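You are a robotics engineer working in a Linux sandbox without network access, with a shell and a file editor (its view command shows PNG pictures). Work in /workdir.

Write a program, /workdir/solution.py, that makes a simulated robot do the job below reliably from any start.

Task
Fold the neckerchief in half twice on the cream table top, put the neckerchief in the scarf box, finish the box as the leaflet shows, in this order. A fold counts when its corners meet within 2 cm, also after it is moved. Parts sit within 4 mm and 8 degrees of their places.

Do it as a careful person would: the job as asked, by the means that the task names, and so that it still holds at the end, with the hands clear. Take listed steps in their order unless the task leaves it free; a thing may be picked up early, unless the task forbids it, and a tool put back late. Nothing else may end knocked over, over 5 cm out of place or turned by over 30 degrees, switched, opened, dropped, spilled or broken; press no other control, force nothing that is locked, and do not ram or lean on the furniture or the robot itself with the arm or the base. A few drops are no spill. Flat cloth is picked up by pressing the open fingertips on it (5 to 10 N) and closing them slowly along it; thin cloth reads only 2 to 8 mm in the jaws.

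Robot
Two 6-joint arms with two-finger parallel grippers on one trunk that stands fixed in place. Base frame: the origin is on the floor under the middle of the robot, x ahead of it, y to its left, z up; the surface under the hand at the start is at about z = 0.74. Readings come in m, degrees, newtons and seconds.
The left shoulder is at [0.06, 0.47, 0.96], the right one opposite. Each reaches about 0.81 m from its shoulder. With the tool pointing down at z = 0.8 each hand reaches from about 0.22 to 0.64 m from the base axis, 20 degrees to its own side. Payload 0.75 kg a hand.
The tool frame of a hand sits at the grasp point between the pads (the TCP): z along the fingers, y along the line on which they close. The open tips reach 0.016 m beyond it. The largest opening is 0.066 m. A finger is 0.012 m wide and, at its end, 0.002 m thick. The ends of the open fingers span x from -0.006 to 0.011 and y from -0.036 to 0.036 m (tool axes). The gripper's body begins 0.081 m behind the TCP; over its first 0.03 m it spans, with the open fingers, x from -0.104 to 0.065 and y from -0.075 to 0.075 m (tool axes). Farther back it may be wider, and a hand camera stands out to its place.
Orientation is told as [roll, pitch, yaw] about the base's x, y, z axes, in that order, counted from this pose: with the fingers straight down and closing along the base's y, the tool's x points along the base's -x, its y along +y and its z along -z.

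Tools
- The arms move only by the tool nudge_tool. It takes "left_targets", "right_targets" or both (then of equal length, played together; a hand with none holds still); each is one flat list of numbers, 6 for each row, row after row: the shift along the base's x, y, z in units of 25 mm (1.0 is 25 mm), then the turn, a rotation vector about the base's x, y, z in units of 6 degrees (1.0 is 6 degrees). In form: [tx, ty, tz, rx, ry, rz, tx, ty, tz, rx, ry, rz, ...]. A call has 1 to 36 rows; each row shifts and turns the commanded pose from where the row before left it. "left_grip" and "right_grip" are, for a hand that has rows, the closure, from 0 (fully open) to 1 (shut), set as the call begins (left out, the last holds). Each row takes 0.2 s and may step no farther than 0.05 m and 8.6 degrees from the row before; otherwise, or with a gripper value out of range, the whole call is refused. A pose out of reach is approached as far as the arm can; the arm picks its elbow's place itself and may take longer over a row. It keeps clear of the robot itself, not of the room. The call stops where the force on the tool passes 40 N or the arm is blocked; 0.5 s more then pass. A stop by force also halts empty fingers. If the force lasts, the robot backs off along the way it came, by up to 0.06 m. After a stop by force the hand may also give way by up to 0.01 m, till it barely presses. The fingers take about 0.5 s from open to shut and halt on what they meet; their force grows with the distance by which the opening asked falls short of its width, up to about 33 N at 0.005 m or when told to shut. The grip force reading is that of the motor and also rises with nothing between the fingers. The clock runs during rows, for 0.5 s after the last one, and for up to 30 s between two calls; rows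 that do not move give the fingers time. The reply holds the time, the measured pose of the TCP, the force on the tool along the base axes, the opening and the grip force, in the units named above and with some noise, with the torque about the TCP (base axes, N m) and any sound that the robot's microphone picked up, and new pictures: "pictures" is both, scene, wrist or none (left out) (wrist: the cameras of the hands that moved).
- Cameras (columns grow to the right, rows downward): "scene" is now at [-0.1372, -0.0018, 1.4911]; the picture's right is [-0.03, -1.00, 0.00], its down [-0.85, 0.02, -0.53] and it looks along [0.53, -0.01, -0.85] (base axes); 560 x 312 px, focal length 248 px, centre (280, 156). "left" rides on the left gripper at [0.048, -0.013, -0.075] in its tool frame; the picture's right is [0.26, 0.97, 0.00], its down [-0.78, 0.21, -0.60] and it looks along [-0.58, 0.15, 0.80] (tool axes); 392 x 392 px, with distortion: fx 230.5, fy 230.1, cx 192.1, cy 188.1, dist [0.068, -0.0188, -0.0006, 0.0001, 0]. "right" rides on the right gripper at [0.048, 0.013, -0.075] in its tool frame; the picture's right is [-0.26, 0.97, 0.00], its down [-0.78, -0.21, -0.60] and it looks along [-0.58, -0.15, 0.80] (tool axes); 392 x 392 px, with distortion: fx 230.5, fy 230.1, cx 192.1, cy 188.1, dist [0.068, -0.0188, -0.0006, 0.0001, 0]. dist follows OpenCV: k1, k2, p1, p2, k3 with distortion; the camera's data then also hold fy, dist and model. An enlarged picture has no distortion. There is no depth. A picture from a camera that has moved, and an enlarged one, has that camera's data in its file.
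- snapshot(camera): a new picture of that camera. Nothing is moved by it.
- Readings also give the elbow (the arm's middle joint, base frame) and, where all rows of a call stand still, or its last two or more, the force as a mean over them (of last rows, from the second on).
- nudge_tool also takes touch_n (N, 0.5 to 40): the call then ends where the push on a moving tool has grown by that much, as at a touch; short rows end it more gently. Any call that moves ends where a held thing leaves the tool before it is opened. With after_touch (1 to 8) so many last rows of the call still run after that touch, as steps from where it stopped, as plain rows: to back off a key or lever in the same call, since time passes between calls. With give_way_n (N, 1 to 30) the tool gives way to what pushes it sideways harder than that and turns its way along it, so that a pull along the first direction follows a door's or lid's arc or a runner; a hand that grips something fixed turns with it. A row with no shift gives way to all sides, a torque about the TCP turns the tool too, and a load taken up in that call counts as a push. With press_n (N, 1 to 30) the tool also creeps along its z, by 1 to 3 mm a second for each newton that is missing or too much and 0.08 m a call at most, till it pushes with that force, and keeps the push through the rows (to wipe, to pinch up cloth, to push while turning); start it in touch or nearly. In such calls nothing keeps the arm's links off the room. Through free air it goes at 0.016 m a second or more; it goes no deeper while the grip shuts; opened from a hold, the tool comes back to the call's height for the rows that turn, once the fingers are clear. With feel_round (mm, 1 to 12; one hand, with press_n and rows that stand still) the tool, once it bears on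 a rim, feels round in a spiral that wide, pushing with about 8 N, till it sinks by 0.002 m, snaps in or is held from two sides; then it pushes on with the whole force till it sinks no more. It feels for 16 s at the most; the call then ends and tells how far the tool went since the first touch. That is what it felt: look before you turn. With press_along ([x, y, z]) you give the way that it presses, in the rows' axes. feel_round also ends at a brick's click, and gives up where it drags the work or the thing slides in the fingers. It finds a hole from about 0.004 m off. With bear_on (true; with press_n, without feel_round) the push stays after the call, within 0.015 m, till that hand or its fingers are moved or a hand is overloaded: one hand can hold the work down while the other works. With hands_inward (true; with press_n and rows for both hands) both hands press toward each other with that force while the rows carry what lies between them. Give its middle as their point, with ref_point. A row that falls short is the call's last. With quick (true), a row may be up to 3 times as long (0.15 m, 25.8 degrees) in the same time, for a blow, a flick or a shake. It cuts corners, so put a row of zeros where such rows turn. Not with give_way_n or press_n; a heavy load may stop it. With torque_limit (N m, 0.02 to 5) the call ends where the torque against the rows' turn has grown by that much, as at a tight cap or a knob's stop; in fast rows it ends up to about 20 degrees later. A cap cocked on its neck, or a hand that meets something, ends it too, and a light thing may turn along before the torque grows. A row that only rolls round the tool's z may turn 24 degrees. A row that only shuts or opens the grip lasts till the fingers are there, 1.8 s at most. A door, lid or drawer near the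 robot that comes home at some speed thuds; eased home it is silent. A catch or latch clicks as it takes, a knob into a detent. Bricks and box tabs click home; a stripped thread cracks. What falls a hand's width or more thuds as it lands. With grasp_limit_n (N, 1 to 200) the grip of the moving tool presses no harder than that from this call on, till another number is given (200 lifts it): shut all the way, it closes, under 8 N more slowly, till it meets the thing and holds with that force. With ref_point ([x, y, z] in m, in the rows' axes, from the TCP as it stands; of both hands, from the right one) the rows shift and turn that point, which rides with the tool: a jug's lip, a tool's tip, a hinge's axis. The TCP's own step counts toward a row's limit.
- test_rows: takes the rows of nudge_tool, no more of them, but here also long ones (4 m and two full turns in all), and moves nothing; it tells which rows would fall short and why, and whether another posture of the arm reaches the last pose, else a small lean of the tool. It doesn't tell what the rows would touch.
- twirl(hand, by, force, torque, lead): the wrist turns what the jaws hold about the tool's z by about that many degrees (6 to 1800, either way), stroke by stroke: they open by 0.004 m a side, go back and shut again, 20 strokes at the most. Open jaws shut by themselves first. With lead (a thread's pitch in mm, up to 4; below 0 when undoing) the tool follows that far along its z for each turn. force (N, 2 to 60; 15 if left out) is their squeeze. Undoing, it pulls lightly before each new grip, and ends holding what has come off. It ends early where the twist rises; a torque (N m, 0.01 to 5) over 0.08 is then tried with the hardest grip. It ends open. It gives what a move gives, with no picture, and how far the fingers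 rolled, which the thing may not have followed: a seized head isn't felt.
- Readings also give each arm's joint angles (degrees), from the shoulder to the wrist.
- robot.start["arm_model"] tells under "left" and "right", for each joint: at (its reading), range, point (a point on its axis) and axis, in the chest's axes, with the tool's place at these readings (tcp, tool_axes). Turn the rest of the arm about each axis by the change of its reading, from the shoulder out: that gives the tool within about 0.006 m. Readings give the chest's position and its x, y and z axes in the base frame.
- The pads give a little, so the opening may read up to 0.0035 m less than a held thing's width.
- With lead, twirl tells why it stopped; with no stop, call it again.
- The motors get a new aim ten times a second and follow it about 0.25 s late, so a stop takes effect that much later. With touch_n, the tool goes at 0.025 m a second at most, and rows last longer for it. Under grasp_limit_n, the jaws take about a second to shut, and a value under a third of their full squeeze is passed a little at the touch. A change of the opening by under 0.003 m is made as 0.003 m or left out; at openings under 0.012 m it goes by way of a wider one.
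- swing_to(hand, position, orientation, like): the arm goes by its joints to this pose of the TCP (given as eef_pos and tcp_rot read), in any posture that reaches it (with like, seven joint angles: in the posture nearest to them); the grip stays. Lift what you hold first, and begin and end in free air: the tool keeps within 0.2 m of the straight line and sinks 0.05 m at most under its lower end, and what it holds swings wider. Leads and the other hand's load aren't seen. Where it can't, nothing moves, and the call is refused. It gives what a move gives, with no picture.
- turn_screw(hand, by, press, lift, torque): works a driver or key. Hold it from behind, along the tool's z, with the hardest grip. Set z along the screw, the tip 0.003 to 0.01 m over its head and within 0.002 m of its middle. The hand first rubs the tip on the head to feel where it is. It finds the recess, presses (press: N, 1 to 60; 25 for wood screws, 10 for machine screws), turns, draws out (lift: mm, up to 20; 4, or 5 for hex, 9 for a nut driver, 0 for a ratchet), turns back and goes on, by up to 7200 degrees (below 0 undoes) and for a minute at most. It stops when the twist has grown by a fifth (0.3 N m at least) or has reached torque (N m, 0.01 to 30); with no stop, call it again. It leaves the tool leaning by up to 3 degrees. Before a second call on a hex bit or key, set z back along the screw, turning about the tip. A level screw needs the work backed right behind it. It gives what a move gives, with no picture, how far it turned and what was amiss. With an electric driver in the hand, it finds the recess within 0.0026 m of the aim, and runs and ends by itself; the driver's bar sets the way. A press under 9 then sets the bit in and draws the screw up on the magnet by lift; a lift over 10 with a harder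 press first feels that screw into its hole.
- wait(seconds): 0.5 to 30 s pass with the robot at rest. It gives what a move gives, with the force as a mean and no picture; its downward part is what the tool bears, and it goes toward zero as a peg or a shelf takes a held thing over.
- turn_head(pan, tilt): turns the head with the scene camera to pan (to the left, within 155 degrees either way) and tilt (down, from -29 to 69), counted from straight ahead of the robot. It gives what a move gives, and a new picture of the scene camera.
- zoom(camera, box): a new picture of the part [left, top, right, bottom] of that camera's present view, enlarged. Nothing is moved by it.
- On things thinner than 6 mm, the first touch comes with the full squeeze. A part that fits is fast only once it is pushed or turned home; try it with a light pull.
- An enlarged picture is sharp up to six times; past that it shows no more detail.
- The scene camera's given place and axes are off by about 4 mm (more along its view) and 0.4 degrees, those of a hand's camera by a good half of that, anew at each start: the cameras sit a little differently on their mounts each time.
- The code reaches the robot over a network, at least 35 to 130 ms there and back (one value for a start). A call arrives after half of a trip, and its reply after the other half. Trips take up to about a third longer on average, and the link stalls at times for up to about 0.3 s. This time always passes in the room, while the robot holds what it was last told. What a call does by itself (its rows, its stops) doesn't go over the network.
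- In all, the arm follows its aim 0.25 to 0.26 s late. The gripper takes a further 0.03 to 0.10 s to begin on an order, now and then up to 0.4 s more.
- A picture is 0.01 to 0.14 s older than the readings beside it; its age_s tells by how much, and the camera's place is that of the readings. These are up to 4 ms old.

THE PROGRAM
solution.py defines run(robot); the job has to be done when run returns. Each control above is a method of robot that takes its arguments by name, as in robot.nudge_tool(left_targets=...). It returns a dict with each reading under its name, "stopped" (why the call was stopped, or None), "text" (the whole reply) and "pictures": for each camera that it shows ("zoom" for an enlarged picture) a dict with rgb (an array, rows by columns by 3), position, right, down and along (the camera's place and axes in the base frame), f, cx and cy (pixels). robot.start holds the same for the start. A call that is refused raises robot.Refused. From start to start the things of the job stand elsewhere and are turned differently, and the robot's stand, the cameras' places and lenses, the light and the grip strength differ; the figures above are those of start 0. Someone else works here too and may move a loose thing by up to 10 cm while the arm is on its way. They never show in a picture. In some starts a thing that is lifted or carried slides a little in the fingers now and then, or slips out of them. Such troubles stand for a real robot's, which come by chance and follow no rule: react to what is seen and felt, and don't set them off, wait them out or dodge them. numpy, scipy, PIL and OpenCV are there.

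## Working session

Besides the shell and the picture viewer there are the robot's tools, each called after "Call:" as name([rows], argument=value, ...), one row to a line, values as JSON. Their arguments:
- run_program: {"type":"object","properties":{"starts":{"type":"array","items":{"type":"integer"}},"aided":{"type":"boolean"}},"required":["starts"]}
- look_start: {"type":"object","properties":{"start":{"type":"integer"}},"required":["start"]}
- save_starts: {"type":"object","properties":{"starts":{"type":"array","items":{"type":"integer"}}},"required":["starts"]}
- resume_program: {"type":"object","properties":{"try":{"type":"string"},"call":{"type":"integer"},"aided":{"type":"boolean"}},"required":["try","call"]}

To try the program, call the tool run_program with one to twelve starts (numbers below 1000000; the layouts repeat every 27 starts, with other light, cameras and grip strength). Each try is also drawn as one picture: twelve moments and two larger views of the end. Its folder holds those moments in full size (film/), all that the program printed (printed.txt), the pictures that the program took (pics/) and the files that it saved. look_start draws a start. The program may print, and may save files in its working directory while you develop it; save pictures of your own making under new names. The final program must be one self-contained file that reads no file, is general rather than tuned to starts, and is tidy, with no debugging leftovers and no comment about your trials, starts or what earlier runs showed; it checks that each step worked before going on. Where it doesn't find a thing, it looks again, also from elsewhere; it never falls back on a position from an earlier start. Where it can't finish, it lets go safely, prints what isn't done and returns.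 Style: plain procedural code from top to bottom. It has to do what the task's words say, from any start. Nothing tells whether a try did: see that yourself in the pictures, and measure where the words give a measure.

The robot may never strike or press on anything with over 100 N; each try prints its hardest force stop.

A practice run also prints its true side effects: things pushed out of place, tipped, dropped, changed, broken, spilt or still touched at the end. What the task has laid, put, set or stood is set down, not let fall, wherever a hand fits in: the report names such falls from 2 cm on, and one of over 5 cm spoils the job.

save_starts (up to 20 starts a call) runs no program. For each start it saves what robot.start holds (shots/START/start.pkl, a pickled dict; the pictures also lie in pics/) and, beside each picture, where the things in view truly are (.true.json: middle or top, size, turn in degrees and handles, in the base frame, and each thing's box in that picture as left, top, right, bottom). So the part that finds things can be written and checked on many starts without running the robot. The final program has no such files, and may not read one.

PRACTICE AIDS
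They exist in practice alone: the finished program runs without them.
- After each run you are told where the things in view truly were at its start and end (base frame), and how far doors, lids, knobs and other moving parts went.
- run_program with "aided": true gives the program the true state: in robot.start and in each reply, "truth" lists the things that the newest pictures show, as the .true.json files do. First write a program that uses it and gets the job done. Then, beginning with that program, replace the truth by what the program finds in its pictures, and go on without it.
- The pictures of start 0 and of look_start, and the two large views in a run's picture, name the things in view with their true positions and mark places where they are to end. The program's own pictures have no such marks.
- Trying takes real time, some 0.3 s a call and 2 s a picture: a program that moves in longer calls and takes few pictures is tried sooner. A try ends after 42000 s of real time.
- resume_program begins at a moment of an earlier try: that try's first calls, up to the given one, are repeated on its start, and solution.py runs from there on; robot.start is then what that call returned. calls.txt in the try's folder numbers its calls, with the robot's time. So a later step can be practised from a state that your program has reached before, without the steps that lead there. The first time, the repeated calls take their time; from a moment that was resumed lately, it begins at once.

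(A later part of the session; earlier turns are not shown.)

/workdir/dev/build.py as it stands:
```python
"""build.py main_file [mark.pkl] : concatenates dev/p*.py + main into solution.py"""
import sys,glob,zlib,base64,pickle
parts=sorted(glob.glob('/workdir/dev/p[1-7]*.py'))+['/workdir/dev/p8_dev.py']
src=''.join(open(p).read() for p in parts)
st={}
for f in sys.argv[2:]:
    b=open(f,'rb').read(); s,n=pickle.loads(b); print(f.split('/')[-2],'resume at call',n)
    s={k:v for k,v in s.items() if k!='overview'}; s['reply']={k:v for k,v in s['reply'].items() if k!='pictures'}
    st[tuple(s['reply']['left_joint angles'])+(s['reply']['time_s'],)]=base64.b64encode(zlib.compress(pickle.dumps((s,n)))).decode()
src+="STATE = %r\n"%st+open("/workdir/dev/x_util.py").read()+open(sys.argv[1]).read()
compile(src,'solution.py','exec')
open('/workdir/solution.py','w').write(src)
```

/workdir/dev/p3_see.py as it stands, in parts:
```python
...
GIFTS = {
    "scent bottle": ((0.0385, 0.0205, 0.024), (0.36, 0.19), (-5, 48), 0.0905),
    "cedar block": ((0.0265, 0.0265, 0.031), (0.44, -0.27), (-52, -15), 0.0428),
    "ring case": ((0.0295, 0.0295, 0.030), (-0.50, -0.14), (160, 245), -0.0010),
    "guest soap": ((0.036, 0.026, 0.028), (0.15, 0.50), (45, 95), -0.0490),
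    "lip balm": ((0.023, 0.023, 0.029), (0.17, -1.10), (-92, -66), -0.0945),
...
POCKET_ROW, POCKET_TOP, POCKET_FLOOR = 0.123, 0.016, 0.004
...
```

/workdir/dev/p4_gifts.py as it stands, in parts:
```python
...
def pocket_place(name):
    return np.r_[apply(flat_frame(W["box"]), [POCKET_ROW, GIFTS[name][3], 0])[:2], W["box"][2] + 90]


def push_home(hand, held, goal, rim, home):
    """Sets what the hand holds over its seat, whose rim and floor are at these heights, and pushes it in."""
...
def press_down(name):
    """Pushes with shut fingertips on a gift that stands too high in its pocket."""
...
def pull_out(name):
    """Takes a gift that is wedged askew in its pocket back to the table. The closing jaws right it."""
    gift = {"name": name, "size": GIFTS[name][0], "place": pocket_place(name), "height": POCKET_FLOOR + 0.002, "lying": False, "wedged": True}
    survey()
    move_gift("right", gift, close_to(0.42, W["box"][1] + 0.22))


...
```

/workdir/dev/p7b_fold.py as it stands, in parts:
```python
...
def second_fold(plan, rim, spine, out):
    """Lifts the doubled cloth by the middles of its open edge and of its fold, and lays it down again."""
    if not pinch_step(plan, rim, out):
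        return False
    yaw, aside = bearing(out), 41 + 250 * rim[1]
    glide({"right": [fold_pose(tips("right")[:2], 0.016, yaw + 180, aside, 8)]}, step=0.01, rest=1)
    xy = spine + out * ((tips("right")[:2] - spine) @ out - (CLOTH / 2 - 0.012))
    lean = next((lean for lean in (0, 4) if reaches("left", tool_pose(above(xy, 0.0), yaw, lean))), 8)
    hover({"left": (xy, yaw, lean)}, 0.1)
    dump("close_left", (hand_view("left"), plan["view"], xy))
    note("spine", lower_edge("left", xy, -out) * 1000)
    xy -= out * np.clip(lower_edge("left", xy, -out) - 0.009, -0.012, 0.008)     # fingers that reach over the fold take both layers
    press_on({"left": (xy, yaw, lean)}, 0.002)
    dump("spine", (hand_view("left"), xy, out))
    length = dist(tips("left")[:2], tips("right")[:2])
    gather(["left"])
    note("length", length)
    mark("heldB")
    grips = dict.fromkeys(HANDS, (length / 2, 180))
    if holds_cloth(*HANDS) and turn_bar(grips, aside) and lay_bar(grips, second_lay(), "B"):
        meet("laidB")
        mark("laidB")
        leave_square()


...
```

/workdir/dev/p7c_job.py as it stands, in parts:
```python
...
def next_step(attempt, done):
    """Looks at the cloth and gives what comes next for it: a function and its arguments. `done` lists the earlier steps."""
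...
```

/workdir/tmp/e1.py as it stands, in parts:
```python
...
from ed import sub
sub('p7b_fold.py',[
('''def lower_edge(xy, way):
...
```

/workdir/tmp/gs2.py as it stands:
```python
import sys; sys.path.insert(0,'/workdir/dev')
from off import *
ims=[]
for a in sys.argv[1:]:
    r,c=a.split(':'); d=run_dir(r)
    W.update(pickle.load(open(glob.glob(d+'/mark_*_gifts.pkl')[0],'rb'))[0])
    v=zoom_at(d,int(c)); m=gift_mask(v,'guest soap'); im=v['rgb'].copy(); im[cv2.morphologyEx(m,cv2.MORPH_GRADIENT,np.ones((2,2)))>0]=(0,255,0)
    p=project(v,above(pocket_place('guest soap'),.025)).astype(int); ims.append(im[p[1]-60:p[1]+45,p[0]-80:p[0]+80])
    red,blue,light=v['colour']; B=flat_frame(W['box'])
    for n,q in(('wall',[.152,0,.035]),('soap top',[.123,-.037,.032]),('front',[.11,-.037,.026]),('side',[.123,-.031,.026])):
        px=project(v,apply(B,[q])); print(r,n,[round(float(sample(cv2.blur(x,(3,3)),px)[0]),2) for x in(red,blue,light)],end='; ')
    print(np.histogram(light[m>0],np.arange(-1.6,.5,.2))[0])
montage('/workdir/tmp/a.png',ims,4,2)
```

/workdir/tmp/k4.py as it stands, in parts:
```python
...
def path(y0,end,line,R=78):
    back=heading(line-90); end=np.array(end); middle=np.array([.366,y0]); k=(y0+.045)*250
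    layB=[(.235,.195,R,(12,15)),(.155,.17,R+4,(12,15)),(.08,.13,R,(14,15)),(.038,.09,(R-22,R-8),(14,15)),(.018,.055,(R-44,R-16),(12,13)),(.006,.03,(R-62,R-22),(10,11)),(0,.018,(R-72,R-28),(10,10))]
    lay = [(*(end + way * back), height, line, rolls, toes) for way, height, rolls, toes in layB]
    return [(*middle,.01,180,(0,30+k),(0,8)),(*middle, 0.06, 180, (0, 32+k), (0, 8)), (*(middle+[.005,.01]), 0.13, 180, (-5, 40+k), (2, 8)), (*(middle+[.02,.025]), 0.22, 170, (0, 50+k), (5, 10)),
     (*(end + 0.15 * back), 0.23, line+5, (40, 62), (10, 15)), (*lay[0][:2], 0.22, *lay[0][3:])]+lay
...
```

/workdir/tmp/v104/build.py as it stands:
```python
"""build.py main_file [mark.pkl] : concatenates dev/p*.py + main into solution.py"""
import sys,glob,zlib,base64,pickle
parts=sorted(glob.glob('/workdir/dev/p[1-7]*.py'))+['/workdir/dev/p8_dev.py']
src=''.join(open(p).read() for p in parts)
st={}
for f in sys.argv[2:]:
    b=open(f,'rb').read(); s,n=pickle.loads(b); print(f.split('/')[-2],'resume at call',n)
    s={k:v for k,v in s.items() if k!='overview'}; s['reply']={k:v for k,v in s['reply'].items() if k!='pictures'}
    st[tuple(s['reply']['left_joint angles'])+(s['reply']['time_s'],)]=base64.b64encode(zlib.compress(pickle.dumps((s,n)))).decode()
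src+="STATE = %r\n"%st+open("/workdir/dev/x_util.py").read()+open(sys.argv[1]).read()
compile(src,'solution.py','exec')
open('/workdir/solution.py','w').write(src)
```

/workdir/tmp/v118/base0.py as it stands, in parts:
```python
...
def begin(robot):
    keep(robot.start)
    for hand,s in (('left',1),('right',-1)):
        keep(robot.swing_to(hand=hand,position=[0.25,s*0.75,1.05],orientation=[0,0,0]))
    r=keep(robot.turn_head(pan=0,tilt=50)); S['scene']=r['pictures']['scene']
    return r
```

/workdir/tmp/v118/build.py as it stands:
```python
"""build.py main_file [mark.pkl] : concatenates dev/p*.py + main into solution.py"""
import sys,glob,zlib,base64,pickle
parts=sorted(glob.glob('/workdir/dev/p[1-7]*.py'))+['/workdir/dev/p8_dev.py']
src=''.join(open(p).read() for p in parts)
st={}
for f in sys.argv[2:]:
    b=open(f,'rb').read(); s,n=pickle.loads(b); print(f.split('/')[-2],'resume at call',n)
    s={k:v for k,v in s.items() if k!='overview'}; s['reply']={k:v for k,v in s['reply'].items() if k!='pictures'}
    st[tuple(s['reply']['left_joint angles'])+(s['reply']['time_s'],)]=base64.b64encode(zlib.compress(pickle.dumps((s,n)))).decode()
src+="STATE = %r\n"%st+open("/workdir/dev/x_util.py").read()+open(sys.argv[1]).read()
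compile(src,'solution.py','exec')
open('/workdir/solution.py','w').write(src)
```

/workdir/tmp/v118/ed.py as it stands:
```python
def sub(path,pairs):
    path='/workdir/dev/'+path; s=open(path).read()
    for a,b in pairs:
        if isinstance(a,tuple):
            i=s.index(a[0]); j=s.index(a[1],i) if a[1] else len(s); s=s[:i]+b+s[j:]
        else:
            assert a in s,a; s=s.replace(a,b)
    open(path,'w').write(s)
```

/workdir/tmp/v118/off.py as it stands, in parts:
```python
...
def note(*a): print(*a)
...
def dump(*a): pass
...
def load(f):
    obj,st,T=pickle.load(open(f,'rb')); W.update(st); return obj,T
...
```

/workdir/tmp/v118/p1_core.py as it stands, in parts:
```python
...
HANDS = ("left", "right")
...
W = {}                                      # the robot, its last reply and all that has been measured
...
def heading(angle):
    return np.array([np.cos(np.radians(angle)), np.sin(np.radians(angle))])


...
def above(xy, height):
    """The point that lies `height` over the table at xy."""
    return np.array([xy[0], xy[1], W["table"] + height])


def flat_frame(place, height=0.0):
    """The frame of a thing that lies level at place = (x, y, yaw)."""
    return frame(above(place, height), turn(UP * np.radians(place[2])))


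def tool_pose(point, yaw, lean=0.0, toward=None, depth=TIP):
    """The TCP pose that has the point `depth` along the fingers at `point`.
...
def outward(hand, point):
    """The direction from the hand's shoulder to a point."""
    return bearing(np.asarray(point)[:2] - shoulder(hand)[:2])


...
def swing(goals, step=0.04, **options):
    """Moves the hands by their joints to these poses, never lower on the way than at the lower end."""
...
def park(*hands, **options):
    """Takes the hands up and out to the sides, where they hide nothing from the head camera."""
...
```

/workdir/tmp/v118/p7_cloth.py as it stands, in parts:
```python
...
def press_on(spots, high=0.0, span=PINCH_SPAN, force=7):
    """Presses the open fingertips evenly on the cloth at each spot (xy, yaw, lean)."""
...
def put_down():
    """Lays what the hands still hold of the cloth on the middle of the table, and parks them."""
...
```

```bash
cd /workdir; python3 - <<'EOF'
import sys; sys.path.insert(0,'/workdir/dev')
from ed import sub
sub('p7b_fold.py',[('''    press_on({"left": (xy, yaw, lean)}, 0.002)
    dump("spine"''','''    press_on({"left": (xy - 0.003 * heading(outward("left", xy)), yaw, lean)}, 0.002)     # pressing, the arm creeps outward
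    dump("spine"''')])
EOF
cat dev/p4_gifts.py; cat dev/mock.py; cat dev/m_g.py
```

```text
# ---------------------------------------------------------------- room for the hands

PLATE = [-0.325, 0.0, 0.0, 0.5, 1.0, 0.11]  # blocks: x, y, yaw, half length, half width, height


def carton_blocks(name):
    length, width, _ = SHAPES[name][0]
    if name == "box":
        return np.array([[*W["box"], length, width, BOX_HIGH]])
    return np.array([[*W["lid"], length, width, LID_HIGH], [*W["lid"], 0.04, 0.07, 0.052]])


def box_parts():
    """The box's four walls and the insert with the pockets."""
    length, width, _ = SHAPES["box"][0]
    parts = [(x, 0, 0.002, width, BOX_HIGH) for x in (-length, length)] + [(0, y, length, 0.002, BOX_HIGH) for y in (-width, width)]
    parts += [(POCKET_ROW, 0, 0.029, width, POCKET_TOP - 0.003)]
    return np.array([[*apply(flat_frame(W["box"]), [x, y, 0])[:2], W["box"][2], *rest] for x, y, *rest in parts])


def blocks_but(*skipped):
    """All that stands in the way, but for the named things."""
    blocks = [[PLATE]] + [carton_blocks(name) for name in SHAPES if name not in skipped]
    blocks += [[[*xy, 0, 0.017, 0.017, 0.035]] for name, xy in W["gifts"].items() if name not in skipped]
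    blocks += [[[*xy, 0, 0.01, 0.01, W["cloth high"]]] for xy in W["cloth"] if "cloth" not in skipped]
    return np.vstack(blocks)


def clearance(points, blocks):
    """The least distance from the points to the blocks; below zero inside one."""
    d = np.asarray(points)[:, None] - np.c_[blocks[:, :2], W["table"] + blocks[:, 5]]
    c, s = heading(blocks[:, 2])
    out = np.stack([abs(d[..., 0] * c + d[..., 1] * s) - blocks[:, 3],
                    abs(d[..., 1] * c - d[..., 0] * s) - blocks[:, 4], d[..., 2]], -1)
    return float((np.linalg.norm(np.maximum(out, 0), axis=-1) + np.minimum(out.max(-1), 0)).min())


def gripper_points(T, width):
    fingers = [[x, side * (width / 2 + 0.002 + 0.3 * back), TIP - back] for back in (0, 0.012, 0.025, 0.045, 0.07)
               for side in (-1, 1) for x in (-0.006 - 0.1 * back, 0.008 + 0.1 * back)]
    body = [[x, y, -0.081] for x, y in ((0.02, -0.075), (0.02, 0.075), (-0.02, -0.075), (-0.02, 0.075),
                                        (0.06, -0.02), (0.06, 0.02), (0.03, 0.0))]
    return apply(T, fingers + body + [[-0.104, -0.03, -0.105], [-0.104, 0.03, -0.105]])


def touch_down(hand, force=3.0, **options):
    return still([hand], 4, press_n=force, press_along=[0, 0, -1], **options)


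def lift(hands, by, **options):
    return glide({hand: [shifted(pose(hand), UP * by)] for hand in hands}, step=0.015, **options)


def back_off(hand, by):
    """Draws the fingers back along their own line."""
    glide({hand: [shifted(pose(hand), -by * pose(hand)[:3, 2])]}, step=0.015)


def sink(hand, goal, stalls):
    """Lowers the hand in short steps straight over its goal, till it is there or has stalled so many times in a row.

    Steps that never go back up keep the joints' friction, and with it the hand's place, steady.
    """
    lags = []
    for _ in range(45):
        if pose(hand)[2, 3] < goal[2, 3] or len(lags) == stalls:
            break
        aim = between(pose(hand), goal, 0.6)
        aim[2, 3] = pose(hand)[2, 3] - 0.003
        glide({hand: [aim]}, rest=1)
        lag = pose(hand)[2, 3] - aim[2, 3]
        lags = lags + [lag] if lag > 0.0017 else []
        note("  sink", (pose(hand) - goal)[:3, 3] * 1000, W["reply"][hand + "_ft_force"])
    if lags:
        nudge({hand: [[0, 0, sum(lags), 0, 0, 0]]})


def release(hand, by=0.016):
    still([hand], 3, {hand: min(opening(hand) + by, JAWS)})
    back_off(hand, 0.06)


def set_down(hand, goal):
    """Lowers what the hand holds till it stands, with the tool at about this pose, and lets go."""
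    for room in (0.02, 0.012, 0.005):
        if pose(hand)[2, 3] > goal[2, 3] + room + 0.002:
            glide({hand: [shifted(goal, UP * room)]}, step=0.008, rest=1)
    sink(hand, shifted(goal, -0.006 * UP), 2)
    note("set down", (pose(hand) - goal)[:3, 3] * 1000)
    release(hand)


def unload():
    """Sets down, straight under the hands, a gift or the lid that they still hold."""
    for hand in HANDS:
        if opening(hand) > 0.015 and W["reply"][hand + "_gripper_force"] > 5:
            sink(hand, shifted(pose(hand), UP * (W["table"] + 0.008 - tips(hand)[2])), 3)
            release(hand)


def over_all(hand, goal, **options):
    """Takes the empty hand to a pose by a way that passes over everything on the table."""
    for T in (pose(hand), goal):
        short = W["table"] + 0.11 - apply(T, [0, 0, TIP])[2]
        high = shifted(T, UP * short)
        if short > 0.01 and reaches(hand, high):
            swing({hand: high}, step=0.035)
    swing({hand: goal}, step=0.03, **options)


# ---------------------------------------------------------------- the gifts

GIFT_SQUEEZE = 15


def grip_pose(gift, grip):
    """The tool's pose on a gift; grip: the yaw from the gift's own, the lean, and the height over the gift's foot."""
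    yaw, lean, height = grip
    point = apply(flat_frame(gift["place"], gift["height"]), [0.003 * gift["lying"], 0, height + 0.00014 * abs(lean)])
    return tool_pose(point, gift["place"][2] + yaw, lean, depth=TIP - 0.003)


def grip_width(gift, grip):
    return gift["size"][0 if round(grip[0] / 90) % 2 else 1]


def pose_cost(hand, T, width, blocks, room):
    """How awkward a pose over the table is; None if the hand cannot take it and come to it along its fingers."""
    q, points = solve_arm(hand, T), gripper_points(T, width)
    if q is None or points[:, 2].min() < W["table"] or not reaches(hand, shifted(T, -0.06 * T[:3, 2])) or not reaches(hand, shifted(T, UP * 0.04)):
        return None
    return 0.4 * abs(q[5]) + 300 * max(room - clearance(points, blocks), 0)


def plan_grip(hand, gift, turns, leans, heights):
    """The best grip among these turns, leans and heights, with its cost; the grip is None if there is none."""
    place, best = gift["place"], (None, np.inf)
    blocks = np.vstack([blocks_but(gift["name"], "box", *["cloth"] * (gift["height"] > 0)), box_parts()])
    for yaw in turns:
        for height in heights:
            for lean in leans:
                grip = yaw, lean if abs(wrap(place[2] + yaw - outward(hand, place))) < 90 else -lean, height
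                cost = pose_cost(hand, grip_pose(gift, grip), grip_width(gift, grip) + 0.02, blocks, 0.006)
                if cost is not None:
                    best = min(best, (grip, cost + lean / 20 + abs(wrap(yaw, 90)) / 10 + 20 * (height - heights[0])), key=lambda choice: choice[1])
                    break
    return best


def pocket_turns(name):
    """The yaws, from a gift's own, of the grips with which the fingers have room at its pocket."""
    length, width, _ = GIFTS[name][0]
    return (0, 90, 180, 270) if length == width else (0, 180) if name == "scent bottle" else (90, 270)


def any_grip(hand, gift):
    if gift.get("wedged"):
        return plan_grip(hand, gift, (0, 180) if gift["name"] == "scent bottle" else (90, 270), [0], [0.017])
    return plan_grip(hand, gift, range(0, 360, 15), range(0, 61, 6), (0.01, 0.017) if gift["height"] else (0.01,))


def holds(hand, width):
    return width - 0.005 < opening(hand) < width + 0.003


def place_from_close(hand, gift):
    """A gift's place in the picture of the hand that is over it; None if it is not where it was."""
    size, place, view = gift["size"], gift["place"], hand_view(hand)
    fits = [fit_gift(view, size, place[:2], pixels, gift["height"]) for _, xy, pixels in gift_patches(view, gift["name"])[:3]
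            if dist(xy, place[:2]) < 0.02 + 2 * gift["height"]]
    seen, miss = min(fits, key=lambda fit: fit[1], default=(place, np.inf))
    turned = wrap(seen[2] - place[2], 90 if abs(size[0] - size[1]) < 0.002 else 180)
    note("close", gift["name"], (seen - place) * [1000, 1000, 0], turned, miss)
    if miss > (2.5 if gift["height"] else 1.4):
        return None
    place = np.r_[seen[:2], place[2] + turned]
    if abs(turned) > 20 or dist(place[:2], gift["place"][:2]) > 0.015:
        W["seen close"] = {**gift, "place": place}
        return None
    return place


def take_gift(hand, gift, grip):
    """Looks at the gift from close by and grips it. Gives the gift's frame in the tool's, or None."""
    size, width, T = gift["size"], grip_width(gift, grip), grip_pose(gift, grip)
    over_all(hand, shifted(T, -0.06 * T[:3, 2]), grips={hand: JAWS}, rest=2, pictures="wrist")
    place = gift["place"].copy() if gift.get("wedged") else place_from_close(hand, gift)
    if place is None:
        return None
    T = grip_pose({**gift, "place": place}, grip)
    near = shifted(T, -0.03 * T[:3, 2])
    glide({hand: [near]}, step=0.015, rest=1, grips={hand: width + 0.02 + 0.0004 * abs(wrap(grip[0], 90))})
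    settle({hand: near})
    glide({hand: [T]}, step=0.01, rest=1)
    if gap(pose(hand), T)[0] < 0.009:
        settle({hand: T}, 0.0015)
    note("at grip", (pose(hand) - T)[:3, 3] * 1000)
    still([hand], 5, {hand: 0}, grasp_limit_n=GIFT_SQUEEZE)
    note("gripped", opening(hand), W["reply"][hand + "_gripper_force"], (pose(hand) - T)[:3, 3] * 1000)
    if opening(hand) < min(size) - 0.006:
        release(hand, width + 0.02)
        return None
    if holds(hand, width):                  # the jaws have turned it square to themselves, and centred it
        place[2] += wrap(grip[0], 90)
    held = np.linalg.inv(pose(hand)) @ flat_frame(place, gift["height"])
    held[1, 3] = 0.0
    return held


def low_path(hand, gift, held, now, goal):
    """Poses that carry a gift level from the frame `now` to just over its goal (x, y, yaw), no higher than need be."""
    size, blocks = gift["size"], blocks_but(gift["name"])
    start = np.r_[now[:2, 3], bearing(now[:, 0])]
    roll = [wrap(bearing(np.cross((flat_frame(place) @ np.linalg.inv(held))[:3, 1], UP)) - outward(hand, place))
            for place in (start, goal)]
    spin = roll[1] - roll[0] + outward(hand, goal) - outward(hand, start)
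    count = int(max(dist(start[:2], goal[:2]) / 0.02, abs(spin) / 7)) + 2
    places = np.linspace(start, [goal[0], goal[1], start[2] + spin], count)
    heights = []
    for place in places:
        points = np.vstack([apply(flat_frame(place), block(*size[:2], 0, 0.01)),
                            gripper_points(flat_frame(place) @ np.linalg.inv(held), size[0])])
        height = 0.014
        while height < 0.12 and clearance(points + UP * height, blocks) < 0.014:
            height += 0.005
        heights.append(height)
    heights = [max(height - 0.012 * max(abs(i - k) - 1, 0) for k, height in enumerate(heights)) for i in range(count)]
    return [flat_frame(place, height) @ np.linalg.inv(held) for place, height in zip(places, heights)]


def carry_gift(hand, gift, held, goal):
    """Carries the gift to just over its goal; False if it has left the fingers."""
    path = low_path(hand, gift, held, pose(hand) @ held, goal)
    for poses in (path[:1], path[1:]):
        glide({hand: poses}, step=0.021, rest=1)
        if opening(hand) < min(gift["size"]) - 0.006:
            return False
        settle({hand: poses[-1]}, 0.005, 1)
    if gap(pose(hand), path[-1])[0] > 0.02:
        raise Trouble(f"the way of the {gift['name']} is blocked")
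    return True


def righting(T, gift, spin):
    """Poses from the grip T on that lift a lying gift, turn its top up and hold it where it then stands."""
    middle, across = above(gift["place"], gift["size"][2] / 2), np.append(heading(gift["place"][2] + 90), 0)
    steps = [(0, 0.034), *((t, 0.034) for t in np.linspace(0.2, 1, 5)), (1, gift["size"][0] / 2)]
    return [frame(above(middle, height), turn(UP * np.radians(spin * t)) @ turn(-across * np.pi / 2 * t)) @ shifted(T, -middle)
            for t, height in steps]


def plan_righting(gift):
    """(hand, grip, spin) by which a lying gift can be stood on its foot where it is; None if there is none."""
    blocks = blocks_but(gift["name"])
    for spin in (0, 35, -35, 70, -70):
        for hand in HANDS[::-1]:
            for grip in ((0, -39, 0.009), (180, 51, 0.009), (0, -33, 0.009), (180, 57, 0.009)):
                T = grip_pose(gift, grip)
                path = [shifted(T, -0.06 * T[:3, 2]), T, *righting(T, gift, spin)]
                path.append(shifted(path[-1], -0.06 * path[-1][:3, 2]))
                if reaches(hand, *path) and min(clearance(gripper_points(T, gift["size"][1] + 0.02), blocks) for T in path) > 0.015:
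                    return hand, grip, spin
    return None


def stand_up(gift, hand, grip, spin):
    held = take_gift(hand, gift, grip)
    if held is not None:
        T = pose(hand) @ held
        *path, goal = righting(pose(hand), {**gift, "place": np.r_[T[:2, 3], bearing(T[:, 0])]}, spin)
        glide({hand: path}, step=0.012, rest=1)
        if opening(hand) > min(gift["size"]) - 0.006:
            set_down(hand, goal)


def free_spot(hand, gift, grip, price, suits):
    """The place on bare table, clear of all else, to which the hand can carry the gift at the lowest price(xy)."""
    blocks, y = blocks_but(gift["name"]), table_middle()
    spots = [(price(xy), xy) for xy in np.mgrid[0.26 + ahead():0.63:0.02, y - 0.6:y + 0.61:0.02].reshape(2, -1).T
             if 0.24 < dist(xy, shoulder(hand)[:2]) < 0.68]
    spots = [(cost + 60 * max(0.06 - room, 0), xy) for cost, xy in spots if cost < np.inf
             for room in [clearance([above(xy, 0.0)], blocks)] if room > 0.035]
    now = flat_frame(gift["place"] + [0, 0, wrap(grip[0], 90)], gift["height"])
    held = np.linalg.inv(grip_pose(gift, grip)) @ now
    choices = []
    for cost, xy in sorted(spots, key=lambda spot: spot[0])[:40]:
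        for yaw in range(0, 360, 45):
            awkward = pose_cost(hand, flat_frame([*xy, yaw]) @ np.linalg.inv(held), max(gift["size"]) + 0.016, blocks, 0.015)
            if awkward is not None:
                choices.append((cost + awkward, (*xy, yaw)))
    for _, goal in sorted(choices)[:120]:
        if suits({**gift, "place": np.array(goal), "height": 0.0}) and reaches(hand, *low_path(hand, gift, held, now, goal), margin=1.0):
            return np.array(goal)
    return None


def move_gift(hand, gift, price, suits=bool):
    """Moves a gift to a free spot of the table; False if there is no way to."""
    grip = any_grip(hand, gift)[0]
    goal = None if grip is None else free_spot(hand, gift, grip, price, suits)
    note("move", hand, gift["name"], gift["place"], grip, goal)
    if goal is None:
        return False
    held = take_gift(hand, gift, grip)
    if held is not None and carry_gift(hand, gift, held, goal):
        set_down(hand, flat_frame(goal) @ np.linalg.inv(held))
    return True


def locate_gift(name):
    """A gift that the last survey has found, from closer by; None if it is not there."""
    xy, close = W["gifts"].get(name), W.pop("seen close", None)
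    if xy is not None and close is not None and close["name"] == name and dist(close["place"][:2], xy) < 0.025:
        return close
    return None if xy is None else gift_in(look_at([above(xy, 0.015)], 0.04), name, xy, 0.035)


def search_gift(name):
    """Looks with the hands' cameras for a gift that the head camera does not show."""
    for hand, xy in (("right", W["box"][:2] + [0.12, 0.0]), ("right", W["box"][:2] + [-0.05, 0.1]), ("left", W["lid"][:2] + [0.1, 0.0]),
                     ("left", (0.45, cloth_middle()))):
        poses = (aimed_pose(hand, above(xy, 0.0), outward(hand, xy), lean, 0.34) for lean in (15, 30, 0, 45))
        T = next((T for T in poses if reaches(hand, T)), None)
        if T is not None:
            swing({hand: T}, rest=2, pictures="wrist", grips={hand: JAWS})
            gift = gift_in(hand_view(hand), name, xy, 0.3)
            park(hand)
            if gift is not None:
                return gift
    return None


def in_cloth_zone(xy, margin=0.0):
    """Whether the cloth passes here as it is spread, folded and drawn into the box."""
    x, y = xy[0] - margin, xy[1]
    return (x < 0.74 and abs(y - cloth_middle()) < 0.29 + margin) or (x < W["box"][0] + 0.25 and W["box"][1] - 0.05 - margin < y < cloth_middle())


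def clear_the_table():
    """Moves the gifts that stand where the cloth is to be spread to one side."""
    stays = []
    for attempt in range(14):
        survey()
        inside = [name for name, xy in W["gifts"].items() if in_cloth_zone(xy) and stays.count(name) < 2]
        if not inside:
            return
        name = min(inside, key=lambda name: (stays.count(name), W["gifts"][name][0]))
        gift = locate_gift(name)
        hands = [] if gift is None else sorted(HANDS, key=lambda hand: any_grip(hand, gift)[1] + 1.5 * (hand == "left"))
        if not any(move_gift(hand, gift, lambda xy: np.inf if in_cloth_zone(xy, 0.03) else
                             3 * dist(xy, gift["place"][:2]) + 20 * max(dist(xy, shoulder(hand)[:2]) - 0.53, 0)) for hand in hands):
            stays.append(name)


def pocket_place(name):
    return np.r_[apply(flat_frame(W["box"]), [POCKET_ROW, GIFTS[name][3], 0])[:2], W["box"][2] + 90]


def push_home(hand, held, goal, rim, home):
    """Sets what the hand holds over its seat, whose rim and floor are at these heights, and pushes it in."""
    def height():
        return (pose(hand) @ held)[2, 3] - W["table"]

    def seat(height):
        return flat_frame(goal, height) @ np.linalg.inv(held)

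    def off(tag):  # DEV
        T = np.linalg.inv(flat_frame(goal)) @ pose(hand) @ held  # DEV
        note(tag, T[:3, 3] * 1000, np.degrees(turn_of(T[:3, :3])), W["reply"][hand + "_ft_force"], opening(hand))  # DEV
    for room in (0.022, 0.015, 0.009):
        glide({hand: [seat(min(rim + room, height() - 0.002))]}, step=0.008, rest=1)
    sink(hand, seat(rim + 0.006), 3)
    across = np.append(heading(outward(hand, goal) + 90), 0)
    for _ in range(6):                      # the waist's friction takes up some millimetres of each correction
        aside = (seat(rim) - pose(hand))[:3, 3] @ across
        if abs(aside) > 0.0008:
            nudge({hand: [np.r_[np.clip(aside, -0.003, 0.003) * across, 0, 0, 0], np.zeros(6)]})
    off("over")
    sink(hand, seat(home - 0.003), 3)
    off("sunk")
    if abs(height() - rim) < 0.003:
        still([hand], 5, press_n=8, feel_round=4)
        off("felt")
        sink(hand, seat(home - 0.003), 3)
        off("sunk")
    return height() < home + 0.006


def seat_gift(gift, grip):
    """Takes the gift with upright fingers and pushes it into its pocket; puts it back if it won't go in."""
    hand, name = "right", gift["name"]
    held = take_gift(hand, gift, grip)
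    if held is not None and not holds(hand, grip_width(gift, grip)):
        release(hand)
    elif held is not None:
        goal = np.r_[pocket_place(name)[:2], W["box"][2] + (90 if name == "scent bottle" else 0) - grip[0]]
        if carry_gift(hand, gift, held, goal) and push_home(hand, held, goal, POCKET_TOP, POCKET_FLOOR):
            release(hand, 0.008)
        elif opening(hand) > min(gift["size"]) - 0.006 and carry_gift(hand, gift, held, gift["place"]):
            set_down(hand, flat_frame(gift["place"]) @ np.linalg.inv(held))


def press_down(name):
    """Pushes with shut fingertips on a gift that stands too high in its pocket."""
    top = GIFTS[name][0][2] + POCKET_FLOOR + 0.009 * (name == "scent bottle")
    goal = tool_pose(above(pocket_place(name), top), W["box"][2])
    over_all("right", shifted(goal, UP * 0.05), grips={"right": 0.004})
    for room in (0.033, 0.024, 0.016):
        glide({"right": [shifted(goal, UP * room)]}, step=0.01, rest=1)
    sink("right", shifted(goal, -0.003 * UP), 3)
    note("pressed down", name, (pose("right") - goal)[:3, 3] * 1000)
    back_off("right", 0.06)


def off_seat(view, name):
    """How far from down in its pocket the head camera shows a gift; one that stands too high seems to lie farther off."""
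    length, width, high = GIFTS[name][0]
    pocket, sunk, least = pocket_place(name), POCKET_TOP - 0.002, np.inf
    for _, xy, pixels in gift_patches(view, name)[:2]:
        if dist(xy, pocket[:2]) < 0.04:
            place, miss = fit_gift(view, (length, width, high + POCKET_FLOOR - sunk), xy, pixels, sunk)
            note("seated?", name, (place - pocket) * [1000, 1000, 1], miss)
            least = min(least, dist(place[:2], pocket[:2]) + 0.003 * (miss > 1.3))
    return least


def close_to(x, y, weight=5):
    """A price that grows with the distance from a place."""
    return lambda xy: weight * dist(xy, (x + ahead(), y))


def pull_out(name):
    """Takes a gift that is wedged askew in its pocket back to the table. The closing jaws right it."""
    gift = {"name": name, "size": GIFTS[name][0], "place": pocket_place(name), "height": POCKET_FLOOR + 0.002, "lying": False, "wedged": True}
    survey()
    move_gift("right", gift, close_to(0.42, W["box"][1] + 0.22))


def forward_gift(name):
    """Takes a gift one step nearer to its pocket: onto its foot, to where the right hand reaches it upright, or in."""
    survey()
    gift = locate_gift(name) or search_gift(name)
    if gift is None:
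        return
    if gift["height"] == 0 and gift["lying"]:
        way = plan_righting(gift)
        note("righting", name, way)
        if way is not None:
            return stand_up(gift, *way)
    elif gift["height"] == 0:
        grip, cost = plan_grip("right", gift, pocket_turns(name), [0], [0.017])
        note("pack", name, gift["place"], grip, cost)
        if cost < 2.0:
            return seat_gift(gift, grip)
    costs = {hand: any_grip(hand, gift)[1] for hand in HANDS}
    for hand in HANDS[::-1] if costs["right"] < max(3.0, costs["left"]) else HANDS:
        if gift["lying"] and move_gift(hand, gift, close_to(0.36, W["box"][1] + 0.3), plan_righting):
            return
        if move_gift(hand, gift, close_to(0.42, W["box"][1] + 0.22) if hand == "right" else close_to(0.33, -0.02, 15)):
            return


def pack_gifts():
    """Puts the gifts into their pockets in the leaflet's order, till all of them are seen there."""
    steps = {name: [forward_gift] for name in GIFTS}
    for attempt in range(60):
        try:
            park(*HANDS)
            box = locate_carton("box")[0]
            W["box"] = W["box"] if box is None else box
            view = look_at([above(pocket_place(name), 0.025) for name in GIFTS], 0.035)
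            offs = {name: off_seat(view, name) for name in GIFTS}
            loose = [name for name in GIFTS if offs[name] > 0.003]
            name = next((name for name in loose if len(steps[name]) < 15), None)
            if name is None:
                break
            if_wedged = {forward_gift: press_down, press_down: pull_out, pull_out: forward_gift}[steps[name][-1]]
            steps[name].append(if_wedged if offs[name] < 0.012 else forward_gift)
            note("GIFT", name, steps[name][-1].__name__)
            steps[name][-1](name)
        except (Trouble, W["robot"].Refused) as trouble:
            note("TROUBLE", trouble, where())
            unload()
    if loose:
        raise Trouble("not in its pocket: " + ", ".join(loose))
"""dry run: python3 dev/mock.py mark.pkl  (runs solution.py on an ideal kinematic robot; pictures are stale)"""
import sys,os,pickle,glob; import numpy as np
os.makedirs('/workdir/tmp/mock',exist_ok=True); f=os.path.abspath(sys.argv[1]); os.chdir('/workdir/tmp/mock')
G={}; exec(compile(open('/workdir/solution.py').read(),'solution.py','exec'),G); W=G['W']
s,n=pickle.load(open(f,'rb')); R=G['Rotation']
def pic(v):
    T=v['given']; return dict(rgb=v['rgb'],position=T[:3,3],right=T[:3,0],down=T[:3,1],along=T[:3,2],f=v['f'][0],cx=v['centre'][0],cy=v['centre'][1])
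P=pic(s['overview'])
class Mock:
    class Refused(Exception): pass
    def __init__(m): m.start=dict(s['reply'],pictures={}); m.r=m.start
    def out(m,**p): m.r=dict(m.r,stopped=None,text='',truth=None,pictures=p); return m.r
    def snapshot(m,camera): return m.out(**{camera:P})
    def zoom(m,camera,box): return m.out(zoom=P)
    def wait(m,seconds): return m.out()
    def turn_head(m,**k): return m.out(scene=P)
    def swing_to(m,hand,position,orientation,like):
        r=m.r=dict(m.r); r[hand+'_joint angles']=list(like); r[hand+'_eef_pos']=np.array(position); r[hand+'_tcp_rot']=np.array(orientation); return m.out()
    def nudge_tool(m,**k):
        r=m.r=dict(m.r)
        for h in G['HANDS']:
            if h+'_targets' not in k: continue
            rows=np.reshape(k[h+'_targets'],(-1,6)); lim=3 if k.get('quick') else 1
            assert len(rows)<=36 and np.linalg.norm(rows[:,:3],axis=1).max()<=2*lim and np.linalg.norm(rows[:,3:],axis=1).max()<=1.433*lim,('refused',np.abs(rows).max(0))
            q=G['read_joints'](h,r); T=G['chain'](h,q)[0]; T[:3,3]=T[:3,3]; d=np.array(r[h+'_eef_pos'])-T[:3,3]; qs=[q]
            for row in rows:
                T=G['frame'](T[:3,3]+row[:3]*.025,G['turn'](np.radians(6*row[3:]))@T[:3,:3])
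                for j in (0,):
                    q2=G['solve_arm'](h,W[h]['base']@T,q,-5)
                if q2 is None: print('MOCK short row',h,T[:3,3]); break
                q=q2; qs.append(q)
            jump=np.degrees(np.abs(np.diff(qs,axis=0))).max(0) if len(qs)>1 else 0
            if np.max(jump)>25 or len(sys.argv)>2 and np.max(jump)>1: print('MOCK',G['CALLS'][0],h,'rows',len(rows),'q',np.degrees(q).round(),'step',np.round(jump))
            T=G['chain'](h,q)[0]; a=list(r[h+'_joint angles'])
            for i,j in enumerate(G['JOINTS']): a[j]=float(np.degrees(q[i]))
            r[h+'_joint angles']=a; r[h+'_eef_pos']=T[:3,3]+d*0; r[h+'_tcp_rot']=R.from_matrix(T[:3,:3]@G['FINGERS_DOWN']).as_euler('xyz',degrees=True)
            if h+'_grip' in k: r[h+'_grip_width']=max(.066*(1-k[h+'_grip']),.0032)
        return m.out(**({'left':P,'right':P} if k.get('pictures') else {}))
G['MOCK']=True; G['OPT']['steps']=1; G['run'](Mock()); L=open('log.txt').read()
print(L[L.index('EXC'):][-600:] if 'EXC' in L else 'ok')
def run(robot):
    V=[]
    try:
        if begin(robot): calibrate(); mark('cal')
        W['middle']=W['box'][1]+.385; W['cloth high']=.05
        clear_the_table(); mark('clear'); note(W['gifts'])
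        for name in GIFTS:
            pack_gift(name)
        park(*HANDS); V.append(look_at([above(W['box'][:2]+[.12,.12],.03),above(W['box'][:2]+[.12,-.12],.03)],.02))
    except Exception as e:
        import traceback; note('EXC',traceback.format_exc()[-600:])
    dump('x',V)
```

```bash
cd /workdir; cat dev/p3_see.py | sed -n 60,175p; python3 tmp/gs2.py 118_41:724 118_44:748 118_52:700; ls runs/118_start52/mark* runs/118_start41/mark*
```

```text
def spread_of(view, points, rounding=0.0):
    """How far the picture of these points reaches in each direction, in pixels."""
    return (project(view, points) @ COMPASS.T).max(0) + rounding / pixel_size(view, points.mean(0))


def gift_misses(view, size, T, pixels):
    """By how much a gift's outline in the picture passes that of its model at the frame T."""
    core = block(size[0] - 2 * ROUNDING, size[1] - 2 * ROUNDING, ROUNDING, size[2] - ROUNDING)
    seen = (pixels @ COMPASS.T).max(0) + 0.5
    return (seen - spread_of(view, apply(T, core), ROUNDING)) * pixel_size(view, T[:3, 3])


def lenient(misses):
    """Misses in millimetres, weighted so that a hidden part of an outline counts for little."""
    mm = misses * 1000
    return np.where(mm > 0, np.sqrt(2 * (np.hypot(1, mm) - 1)), -0.7 * np.sqrt(np.log1p((mm / 0.7) ** 2)))


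def fit_gift(view, size, xy, pixels, height=0.0):
    """The place (x, y, yaw of the long side) that explains a patch best, and how badly it does."""
    fits = [least_squares(lambda p: lenient(gift_misses(view, size, flat_frame(p, height), pixels)), [*xy, yaw],
                          x_scale=[1e-3, 1e-3, 3.0], max_nfev=20)
            for yaw in range(0, 90 if size[0] == size[1] else 180, 30)]
    best = min(fits, key=lambda fit: fit.cost)
    return best.x, float(np.sqrt(np.mean(best.fun ** 2)))


def table_middle():
    """The y of the middle of the free part of the table, between the box and the lid."""
    return W["middle"]


def survey():
    """With the hands out of the way: notes where the box, the lid, the cloth and the gifts are."""
    park(*HANDS)
    look()
    for name in ("lid", "box"):
        place = find_carton(name, W["overview"])
        if place is not None and dist(place[:2], W[name][:2]) > 0.012 and (name == "lid" or dist(W["lid"][:2], W["box"][:2]) > 0.25):
            place = locate_carton(name)[0]
            W[name] = W[name] if place is None else place
    y = table_middle()
    found, cloth = {}, []
    for side in (1, -1):
        view = look_at([above((x, y + side * across), 0.0) for x in (0.22, 0.8) for across in (-0.03, 0.68)])
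        for name in GIFTS:
            for score, xy, _ in gift_patches(view, name):
                if 0.17 < xy[0] < 0.85 and abs(xy[1] - y) < 0.72:
                    on_lid = dist(xy, W["lid"][:2]) < 0.2 and clearance([above(xy, 0.0)], carton_blocks("lid")) < 0.01
                    found.setdefault(name, []).append((score + 2 * on_lid + 8 * max(xy[0] - 0.78, 0), tuple(xy)))
        rgb, seen = plan_of(view, (0.2, y - 0.7), (0.8, y + 0.7), 0.01, 0.005)
        cloth.append(seen & cloth_red(view, rgb))
    W["gifts"] = {name: np.array(min(places)[1]) for name, places in found.items() if min(places)[0] < 2.9}
    cover = cv2.resize((cloth[0] | cloth[1]).astype(np.float32), None, fx=0.25, fy=0.25, interpolation=cv2.INTER_AREA)
    W["cloth"] = np.argwhere(cover > 0.2) * 0.02 + [0.208, y - 0.692]


def cloth_red(view, rgb=None):
    red, blue, _ = colour(view, rgb, 0.6)
    return (red > 0.58) & (blue > -0.08)


def support(view, pixels):
    """The height of what a gift seen at these pixels stands on (the lid, the box's insert or floor, the table), and its xy."""
    for name, height, start in (("lid", LID_HIGH, -1.0), ("box", POCKET_TOP, POCKET_ROW - 0.029), ("box", 0.011, -1.0)):
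        xy = on_level(view, pixels.mean(0), height + 0.014)[:2]
        local = apply(np.linalg.inv(flat_frame(W[name])), [*xy, 0])[:2]
        if local[0] > start and (abs(local) < SHAPES[name][0, :2]).all():
            return height, xy
    return 0.0, on_level(view, pixels.mean(0), 0.014)[:2]


def stances(name):
    """The gift's size and its own frame (z toward its top): as it stands, as it lies with its top along x, and upside down."""
    length, width, high = GIFTS[name][0]
    on_side = (high, length, width), frame([-high / 2, 0, width / 2], [[0, 0, 1], [1, 0, 0], [0, 1, 0]])
    on_end = (high, width, length), frame([-high / 2, 0, length / 2], [[0, 0, 1], [0, 1, 0], [-1, 0, 0]])
    on_top = (length, width, high), frame([0, 0, high], FINGERS_DOWN)
    return [((length, width, high), np.eye(4)), on_side] + [on_end] * (length != width) + [on_top] * (name in SEAMS)


def top_shows(view, name, own):
    """How clearly the cap, or the seam under the gift's lid, shows where it is due for this frame of the gift: 0 to 1."""
    (length, width, _), (red, blue, light) = GIFTS[name][0], view["colour"]
    if name == "scent bottle":
        return float(np.mean(sample(blue, project(view, apply(own, block(0.006, 0.006, 0.028, 0.032)))) < -0.3))
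    if name not in SEAMS:
        return 0.0
    eye, marks = apply(np.linalg.inv(own), view["T"][:3, 3]), []
    for face in COMPASS[::9]:
        if unit(eye)[:2] @ face > 0.25:
            line = face * width / 2 + np.linspace(-0.3, 0.3, 9)[:, None] * width * face[::-1]
            image = red if name == "ring case" else -light
            profile = np.array([sample(image, project(view, apply(own, np.c_[line, np.full(9, z)]))).mean()
                                for z in SEAMS[name] + np.arange(-0.005, 0.0051, 0.0005)])
            marks.append((profile[6:-6] - np.maximum(profile[:-12], profile[12:])).max())
    return float(np.clip(max(marks, default=0) / 0.1, 0, 1))


def gift_in(view, name, near, within):
    """The gift as this picture shows it within some distance of `near`, or None."""
    fits = []
    for _, _, pixels in gift_patches(view, name)[:3]:
        height, xy = support(view, pixels)
        for lying, (size, own) in enumerate(stances(name) if dist(xy, near[:2]) < within else []):
            fitted, miss = fit_gift(view, size, xy, pixels, height)
            for yaw in range(0, 360 if lying else 1, 90 if abs(size[0] - size[1]) < 0.002 else 180):
                place = fitted + [0, 0, yaw]
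                doubt = miss - 0.6 * top_shows(view, name, flat_frame(place, height) @ own) + 0.35 * (lying > 0)
                fits.append({"name": name, "size": size, "place": place, "height": height, "lying": lying > 0, "miss": miss, "doubt": doubt})
    gift = min((fit for fit in fits if fit["miss"] < (2.5 if fit["height"] else 1.4)), key=lambda fit: fit["doubt"], default=None)
    note("gift_in", name, view["camera"], gift and (gift["place"], gift["height"], "LYING" * gift["lying"], "%.2f" % gift["miss"]))
    W["fits"] = fits  # DEV
    return gift
118_41 wall [-0.16, 0.43, -0.93]; 118_41 soap top [0.13, 0.51, -0.16]; 118_41 front [0.12, 0.45, -0.63]; 118_41 side [-0.01, 0.03, -0.4]; [   0    0    3  393  553   82   85  139 1050    0]
118_44 wall [0.01, -0.03, -0.16]; 118_44 soap top [0.12, 0.51, 0.13]; 118_44 front [0.12, 0.52, -0.15]; 118_44 side [-0.01, 0.07, -0.34]; [  0   1  53 513 398  43  50 106 919  14]
118_52 wall [-0.13, 0.39, -1.33]; 118_52 soap top [0.13, 0.52, 0.05]; 118_52 front [0.18, 0.44, -0.65]; 118_52 side [0.13, 0.43, -0.84]; [  0  10  45 386 126  47  78 227 406   0]
runs/118_start41/mark_1152_lid.pkl
runs/118_start41/mark_177_look.pkl
runs/118_start41/mark_209_PC.pkl
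runs/118_start41/mark_264_look.pkl
runs/118_start41/mark_300_look.pkl
runs/118_start41/mark_317_hangA.pkl
runs/118_start41/mark_329_look.pkl
runs/118_start41/mark_371_heldB.pkl
runs/118_start41/mark_377_hangB.pkl
runs/118_start41/mark_379_laidB.pkl
runs/118_start41/mark_396_look.pkl
runs/118_start41/mark_429_look.pkl
runs/118_start41/mark_431_gifts.pkl
runs/118_start52/mark_139_look.pkl
runs/118_start52/mark_183_PC.pkl
runs/118_start52/mark_202_PC.pkl
runs/118_start52/mark_233_PC.pkl
runs/118_start52/mark_289_look.pkl
runs/118_start52/mark_324_look.pkl
runs/118_start52/mark_356_look.pkl
runs/118_start52/mark_373_hangA.pkl
runs/118_start52/mark_385_look.pkl
runs/118_start52/mark_427_heldB.pkl
runs/118_start52/mark_433_hangB.pkl
runs/118_start52/mark_435_laidB.pkl
runs/118_start52/mark_451_look.pkl
runs/118_start52/mark_484_look.pkl
runs/118_start52/mark_486_gifts.pkl
runs/118_start52/mark_732_lid.pkl
```

View /workdir/tmp/a.png

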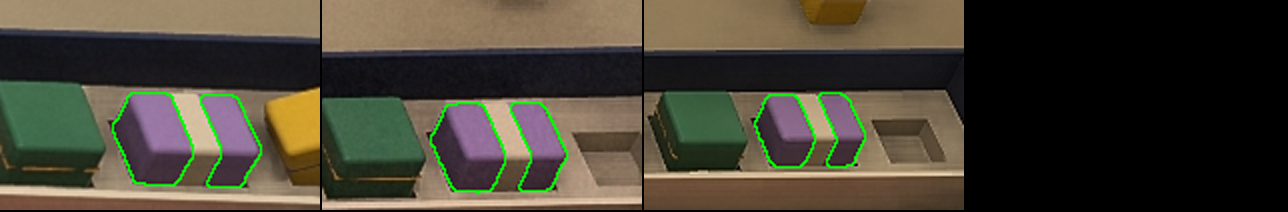

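```bash
cd /workdir; cat > dev/m_t.py <<'EOF'
def run(robot):
    begin(robot)
    import glob
    v=pickle.load(open('/workdir/runs/118_start52/388_state.pkl','rb'))[0] if os.path.exists('/workdir/runs/118_start52/388_state.pkl') else pickle.load(open([f for f in glob.glob('/workdir/runs/118_start52/38*_state.pkl')][0],'rb'))[0]
    globals()['look_at']=lambda *a,**k:v
    W['left'].setdefault('tint',W['scene']['tint']); W['right'].setdefault('tint',W['scene']['tint'])
    eh=edge_heights
    def e2(*a): eh(*a); return 0,0
    globals()['edge_heights']=e2
    globals()['close_look']=lambda hand,plan,xy,*a:xy
    le=lower_edge
    def l2(*a): le(*a); return .005
    globals()['lower_edge']=l2
    step,*a=next_step(0,[]); note(step.__name__); step(*a); put_down()
    for name in GIFTS:
        globals()['survey']=lambda:0; W['cloth']=np.zeros((0,2))
        pull_out(name); press_down(name); park(*HANDS)
    held=np.linalg.inv(tool_pose(above(pocket_place('lip balm'),.017),0))@flat_frame(pocket_place('lip balm'))
    swing({'right':tool_pose(above(pocket_place('lip balm'),.09),0)})
    note(push_home('right',held,pocket_place('lip balm'),POCKET_TOP,POCKET_FLOOR))
EOF
python3 dev/build.py dev/m_t.py runs/118_start52/mark_385_look.pkl; time python3 dev/mock.py runs/118_start52/mark_385_look.pkl | tail -20; grep -v sink tmp/mock/log.txt | cut -c1-170 | tail -60
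```

```text
118_start52 resume at call 385
ok
743 #385 resumed 385 ['stopped', 'text', 'time_s', 'left_eef_pos', 'left_tcp_rot', 'left_ft_force']
743 #386 NODES 2 21
743 #387 ONCE [3.439 5.311 6.077 0.   ]
743 #387 ONCE [ 2.688 -2.024  9.271  0.   ]
743 #389 LOW [16.5  1.5  9.5]
743 #393 LOW [12.   1.  17.5]
743 #395 middle [ 0.    -1.152 -0.893 -1.168 -1.183]
743 #395 second_fold
743 #403 down [array([-0.014, -0.012,  2.997])]
743 #405 pressed [array([-0.015, -0.011,  9.996])]
743 #407 step 4.757694788522494 [-0.242  5.   ]
743 #408 pinched [('right', 0.0032)]
743 #412 spine 5.0
743 #419 down [array([-0.006,  0.015,  3.   ])]
743 #421 pressed [array([-0.006,  0.015,  7.   ])]
743 #423 pinched [('left', 0.0032)]
743 #423 length 0.18012592374068104
743 #425 bar [array([-0.,  0., -0.]), array([ 0., -0.,  0.])] [0.0032, 0.0032]
743 #427 bar [array([-0.,  0.,  0.]), array([-0., -0., -0.])] [0.0032, 0.0032]
743 #428 bar [array([-0.,  0., -0.]), array([-0., -0., -0.])] [0.0032, 0.0032]
743 #430 quick rows 5 took 0.00 cpu 0.01
743 #430 bar [array([ 0., -0.,  0.]), array([0., 0., 0.])] [0.0032, 0.0032]
743 #438 haul [array([-0.,  0., -0.])] [0.0032]
743 #442 move right scent bottle [ 0.508 -0.296 90.088] (0, 0, 0.017) [ 0.42  -0.162 45.   ]
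743 #446 at grip [-0. -0. -0.]
743 #447 gripped 0.0032 0.0 [-0. -0. -0.]
743 #462 pressed down scent bottle [-0.029 -0.011 -4.986]
743 #465 move right cedar block [ 0.508 -0.344 90.088] (270, 0, 0.017) [  0.42   -0.162 135.   ]
743 #469 at grip [-0. -0. -0.]
743 #470 gripped 0.0032 0.0 [-0. -0. -0.]
743 #485 pressed down cedar block [-0.031 -0.009 -4.986]
743 #488 move right ring case [ 0.508 -0.388 90.088] (270, 0, 0.017) [  0.42   -0.162 135.   ]
743 #492 at grip [-0. -0. -0.]
743 #493 gripped 0.0032 0.0 [-0. -0. -0.]
743 #508 pressed down ring case [-0.032 -0.006 -4.986]
743 #511 move right guest soap [ 0.508 -0.436 90.088] (270, 0, 0.017) [  0.42   -0.162 135.   ]
743 #515 at grip [-0. -0. -0.]
743 #516 gripped 0.0032 0.0 [-0. -0. -0.]
743 #531 pressed down guest soap [-0.033 -0.003 -4.986]
743 #534 move right lip balm [ 0.508 -0.481 90.088] (270, 0, 0.017) [  0.42   -0.162 135.   ]
743 #538 at grip [-0.  0. -0.]
743 #539 gripped 0.0032 0.0 [-0.  0. -0.]
743 #554 pressed down lip balm [-0.033  0.    -4.985]
743 #563 over [ 0.     0.028 19.004] [0. 0. 0.] [0.4, 0.3, -4.4] 0.003999999999999997
743 #570 sunk [ 0.001  0.034 -1.985] [0. 0. 0.] [0.4, 0.3, -4.4] 0.003999999999999997
743 #570 True
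real	0m12.487s
user	0m12.654s
sys	0m0.336s
```

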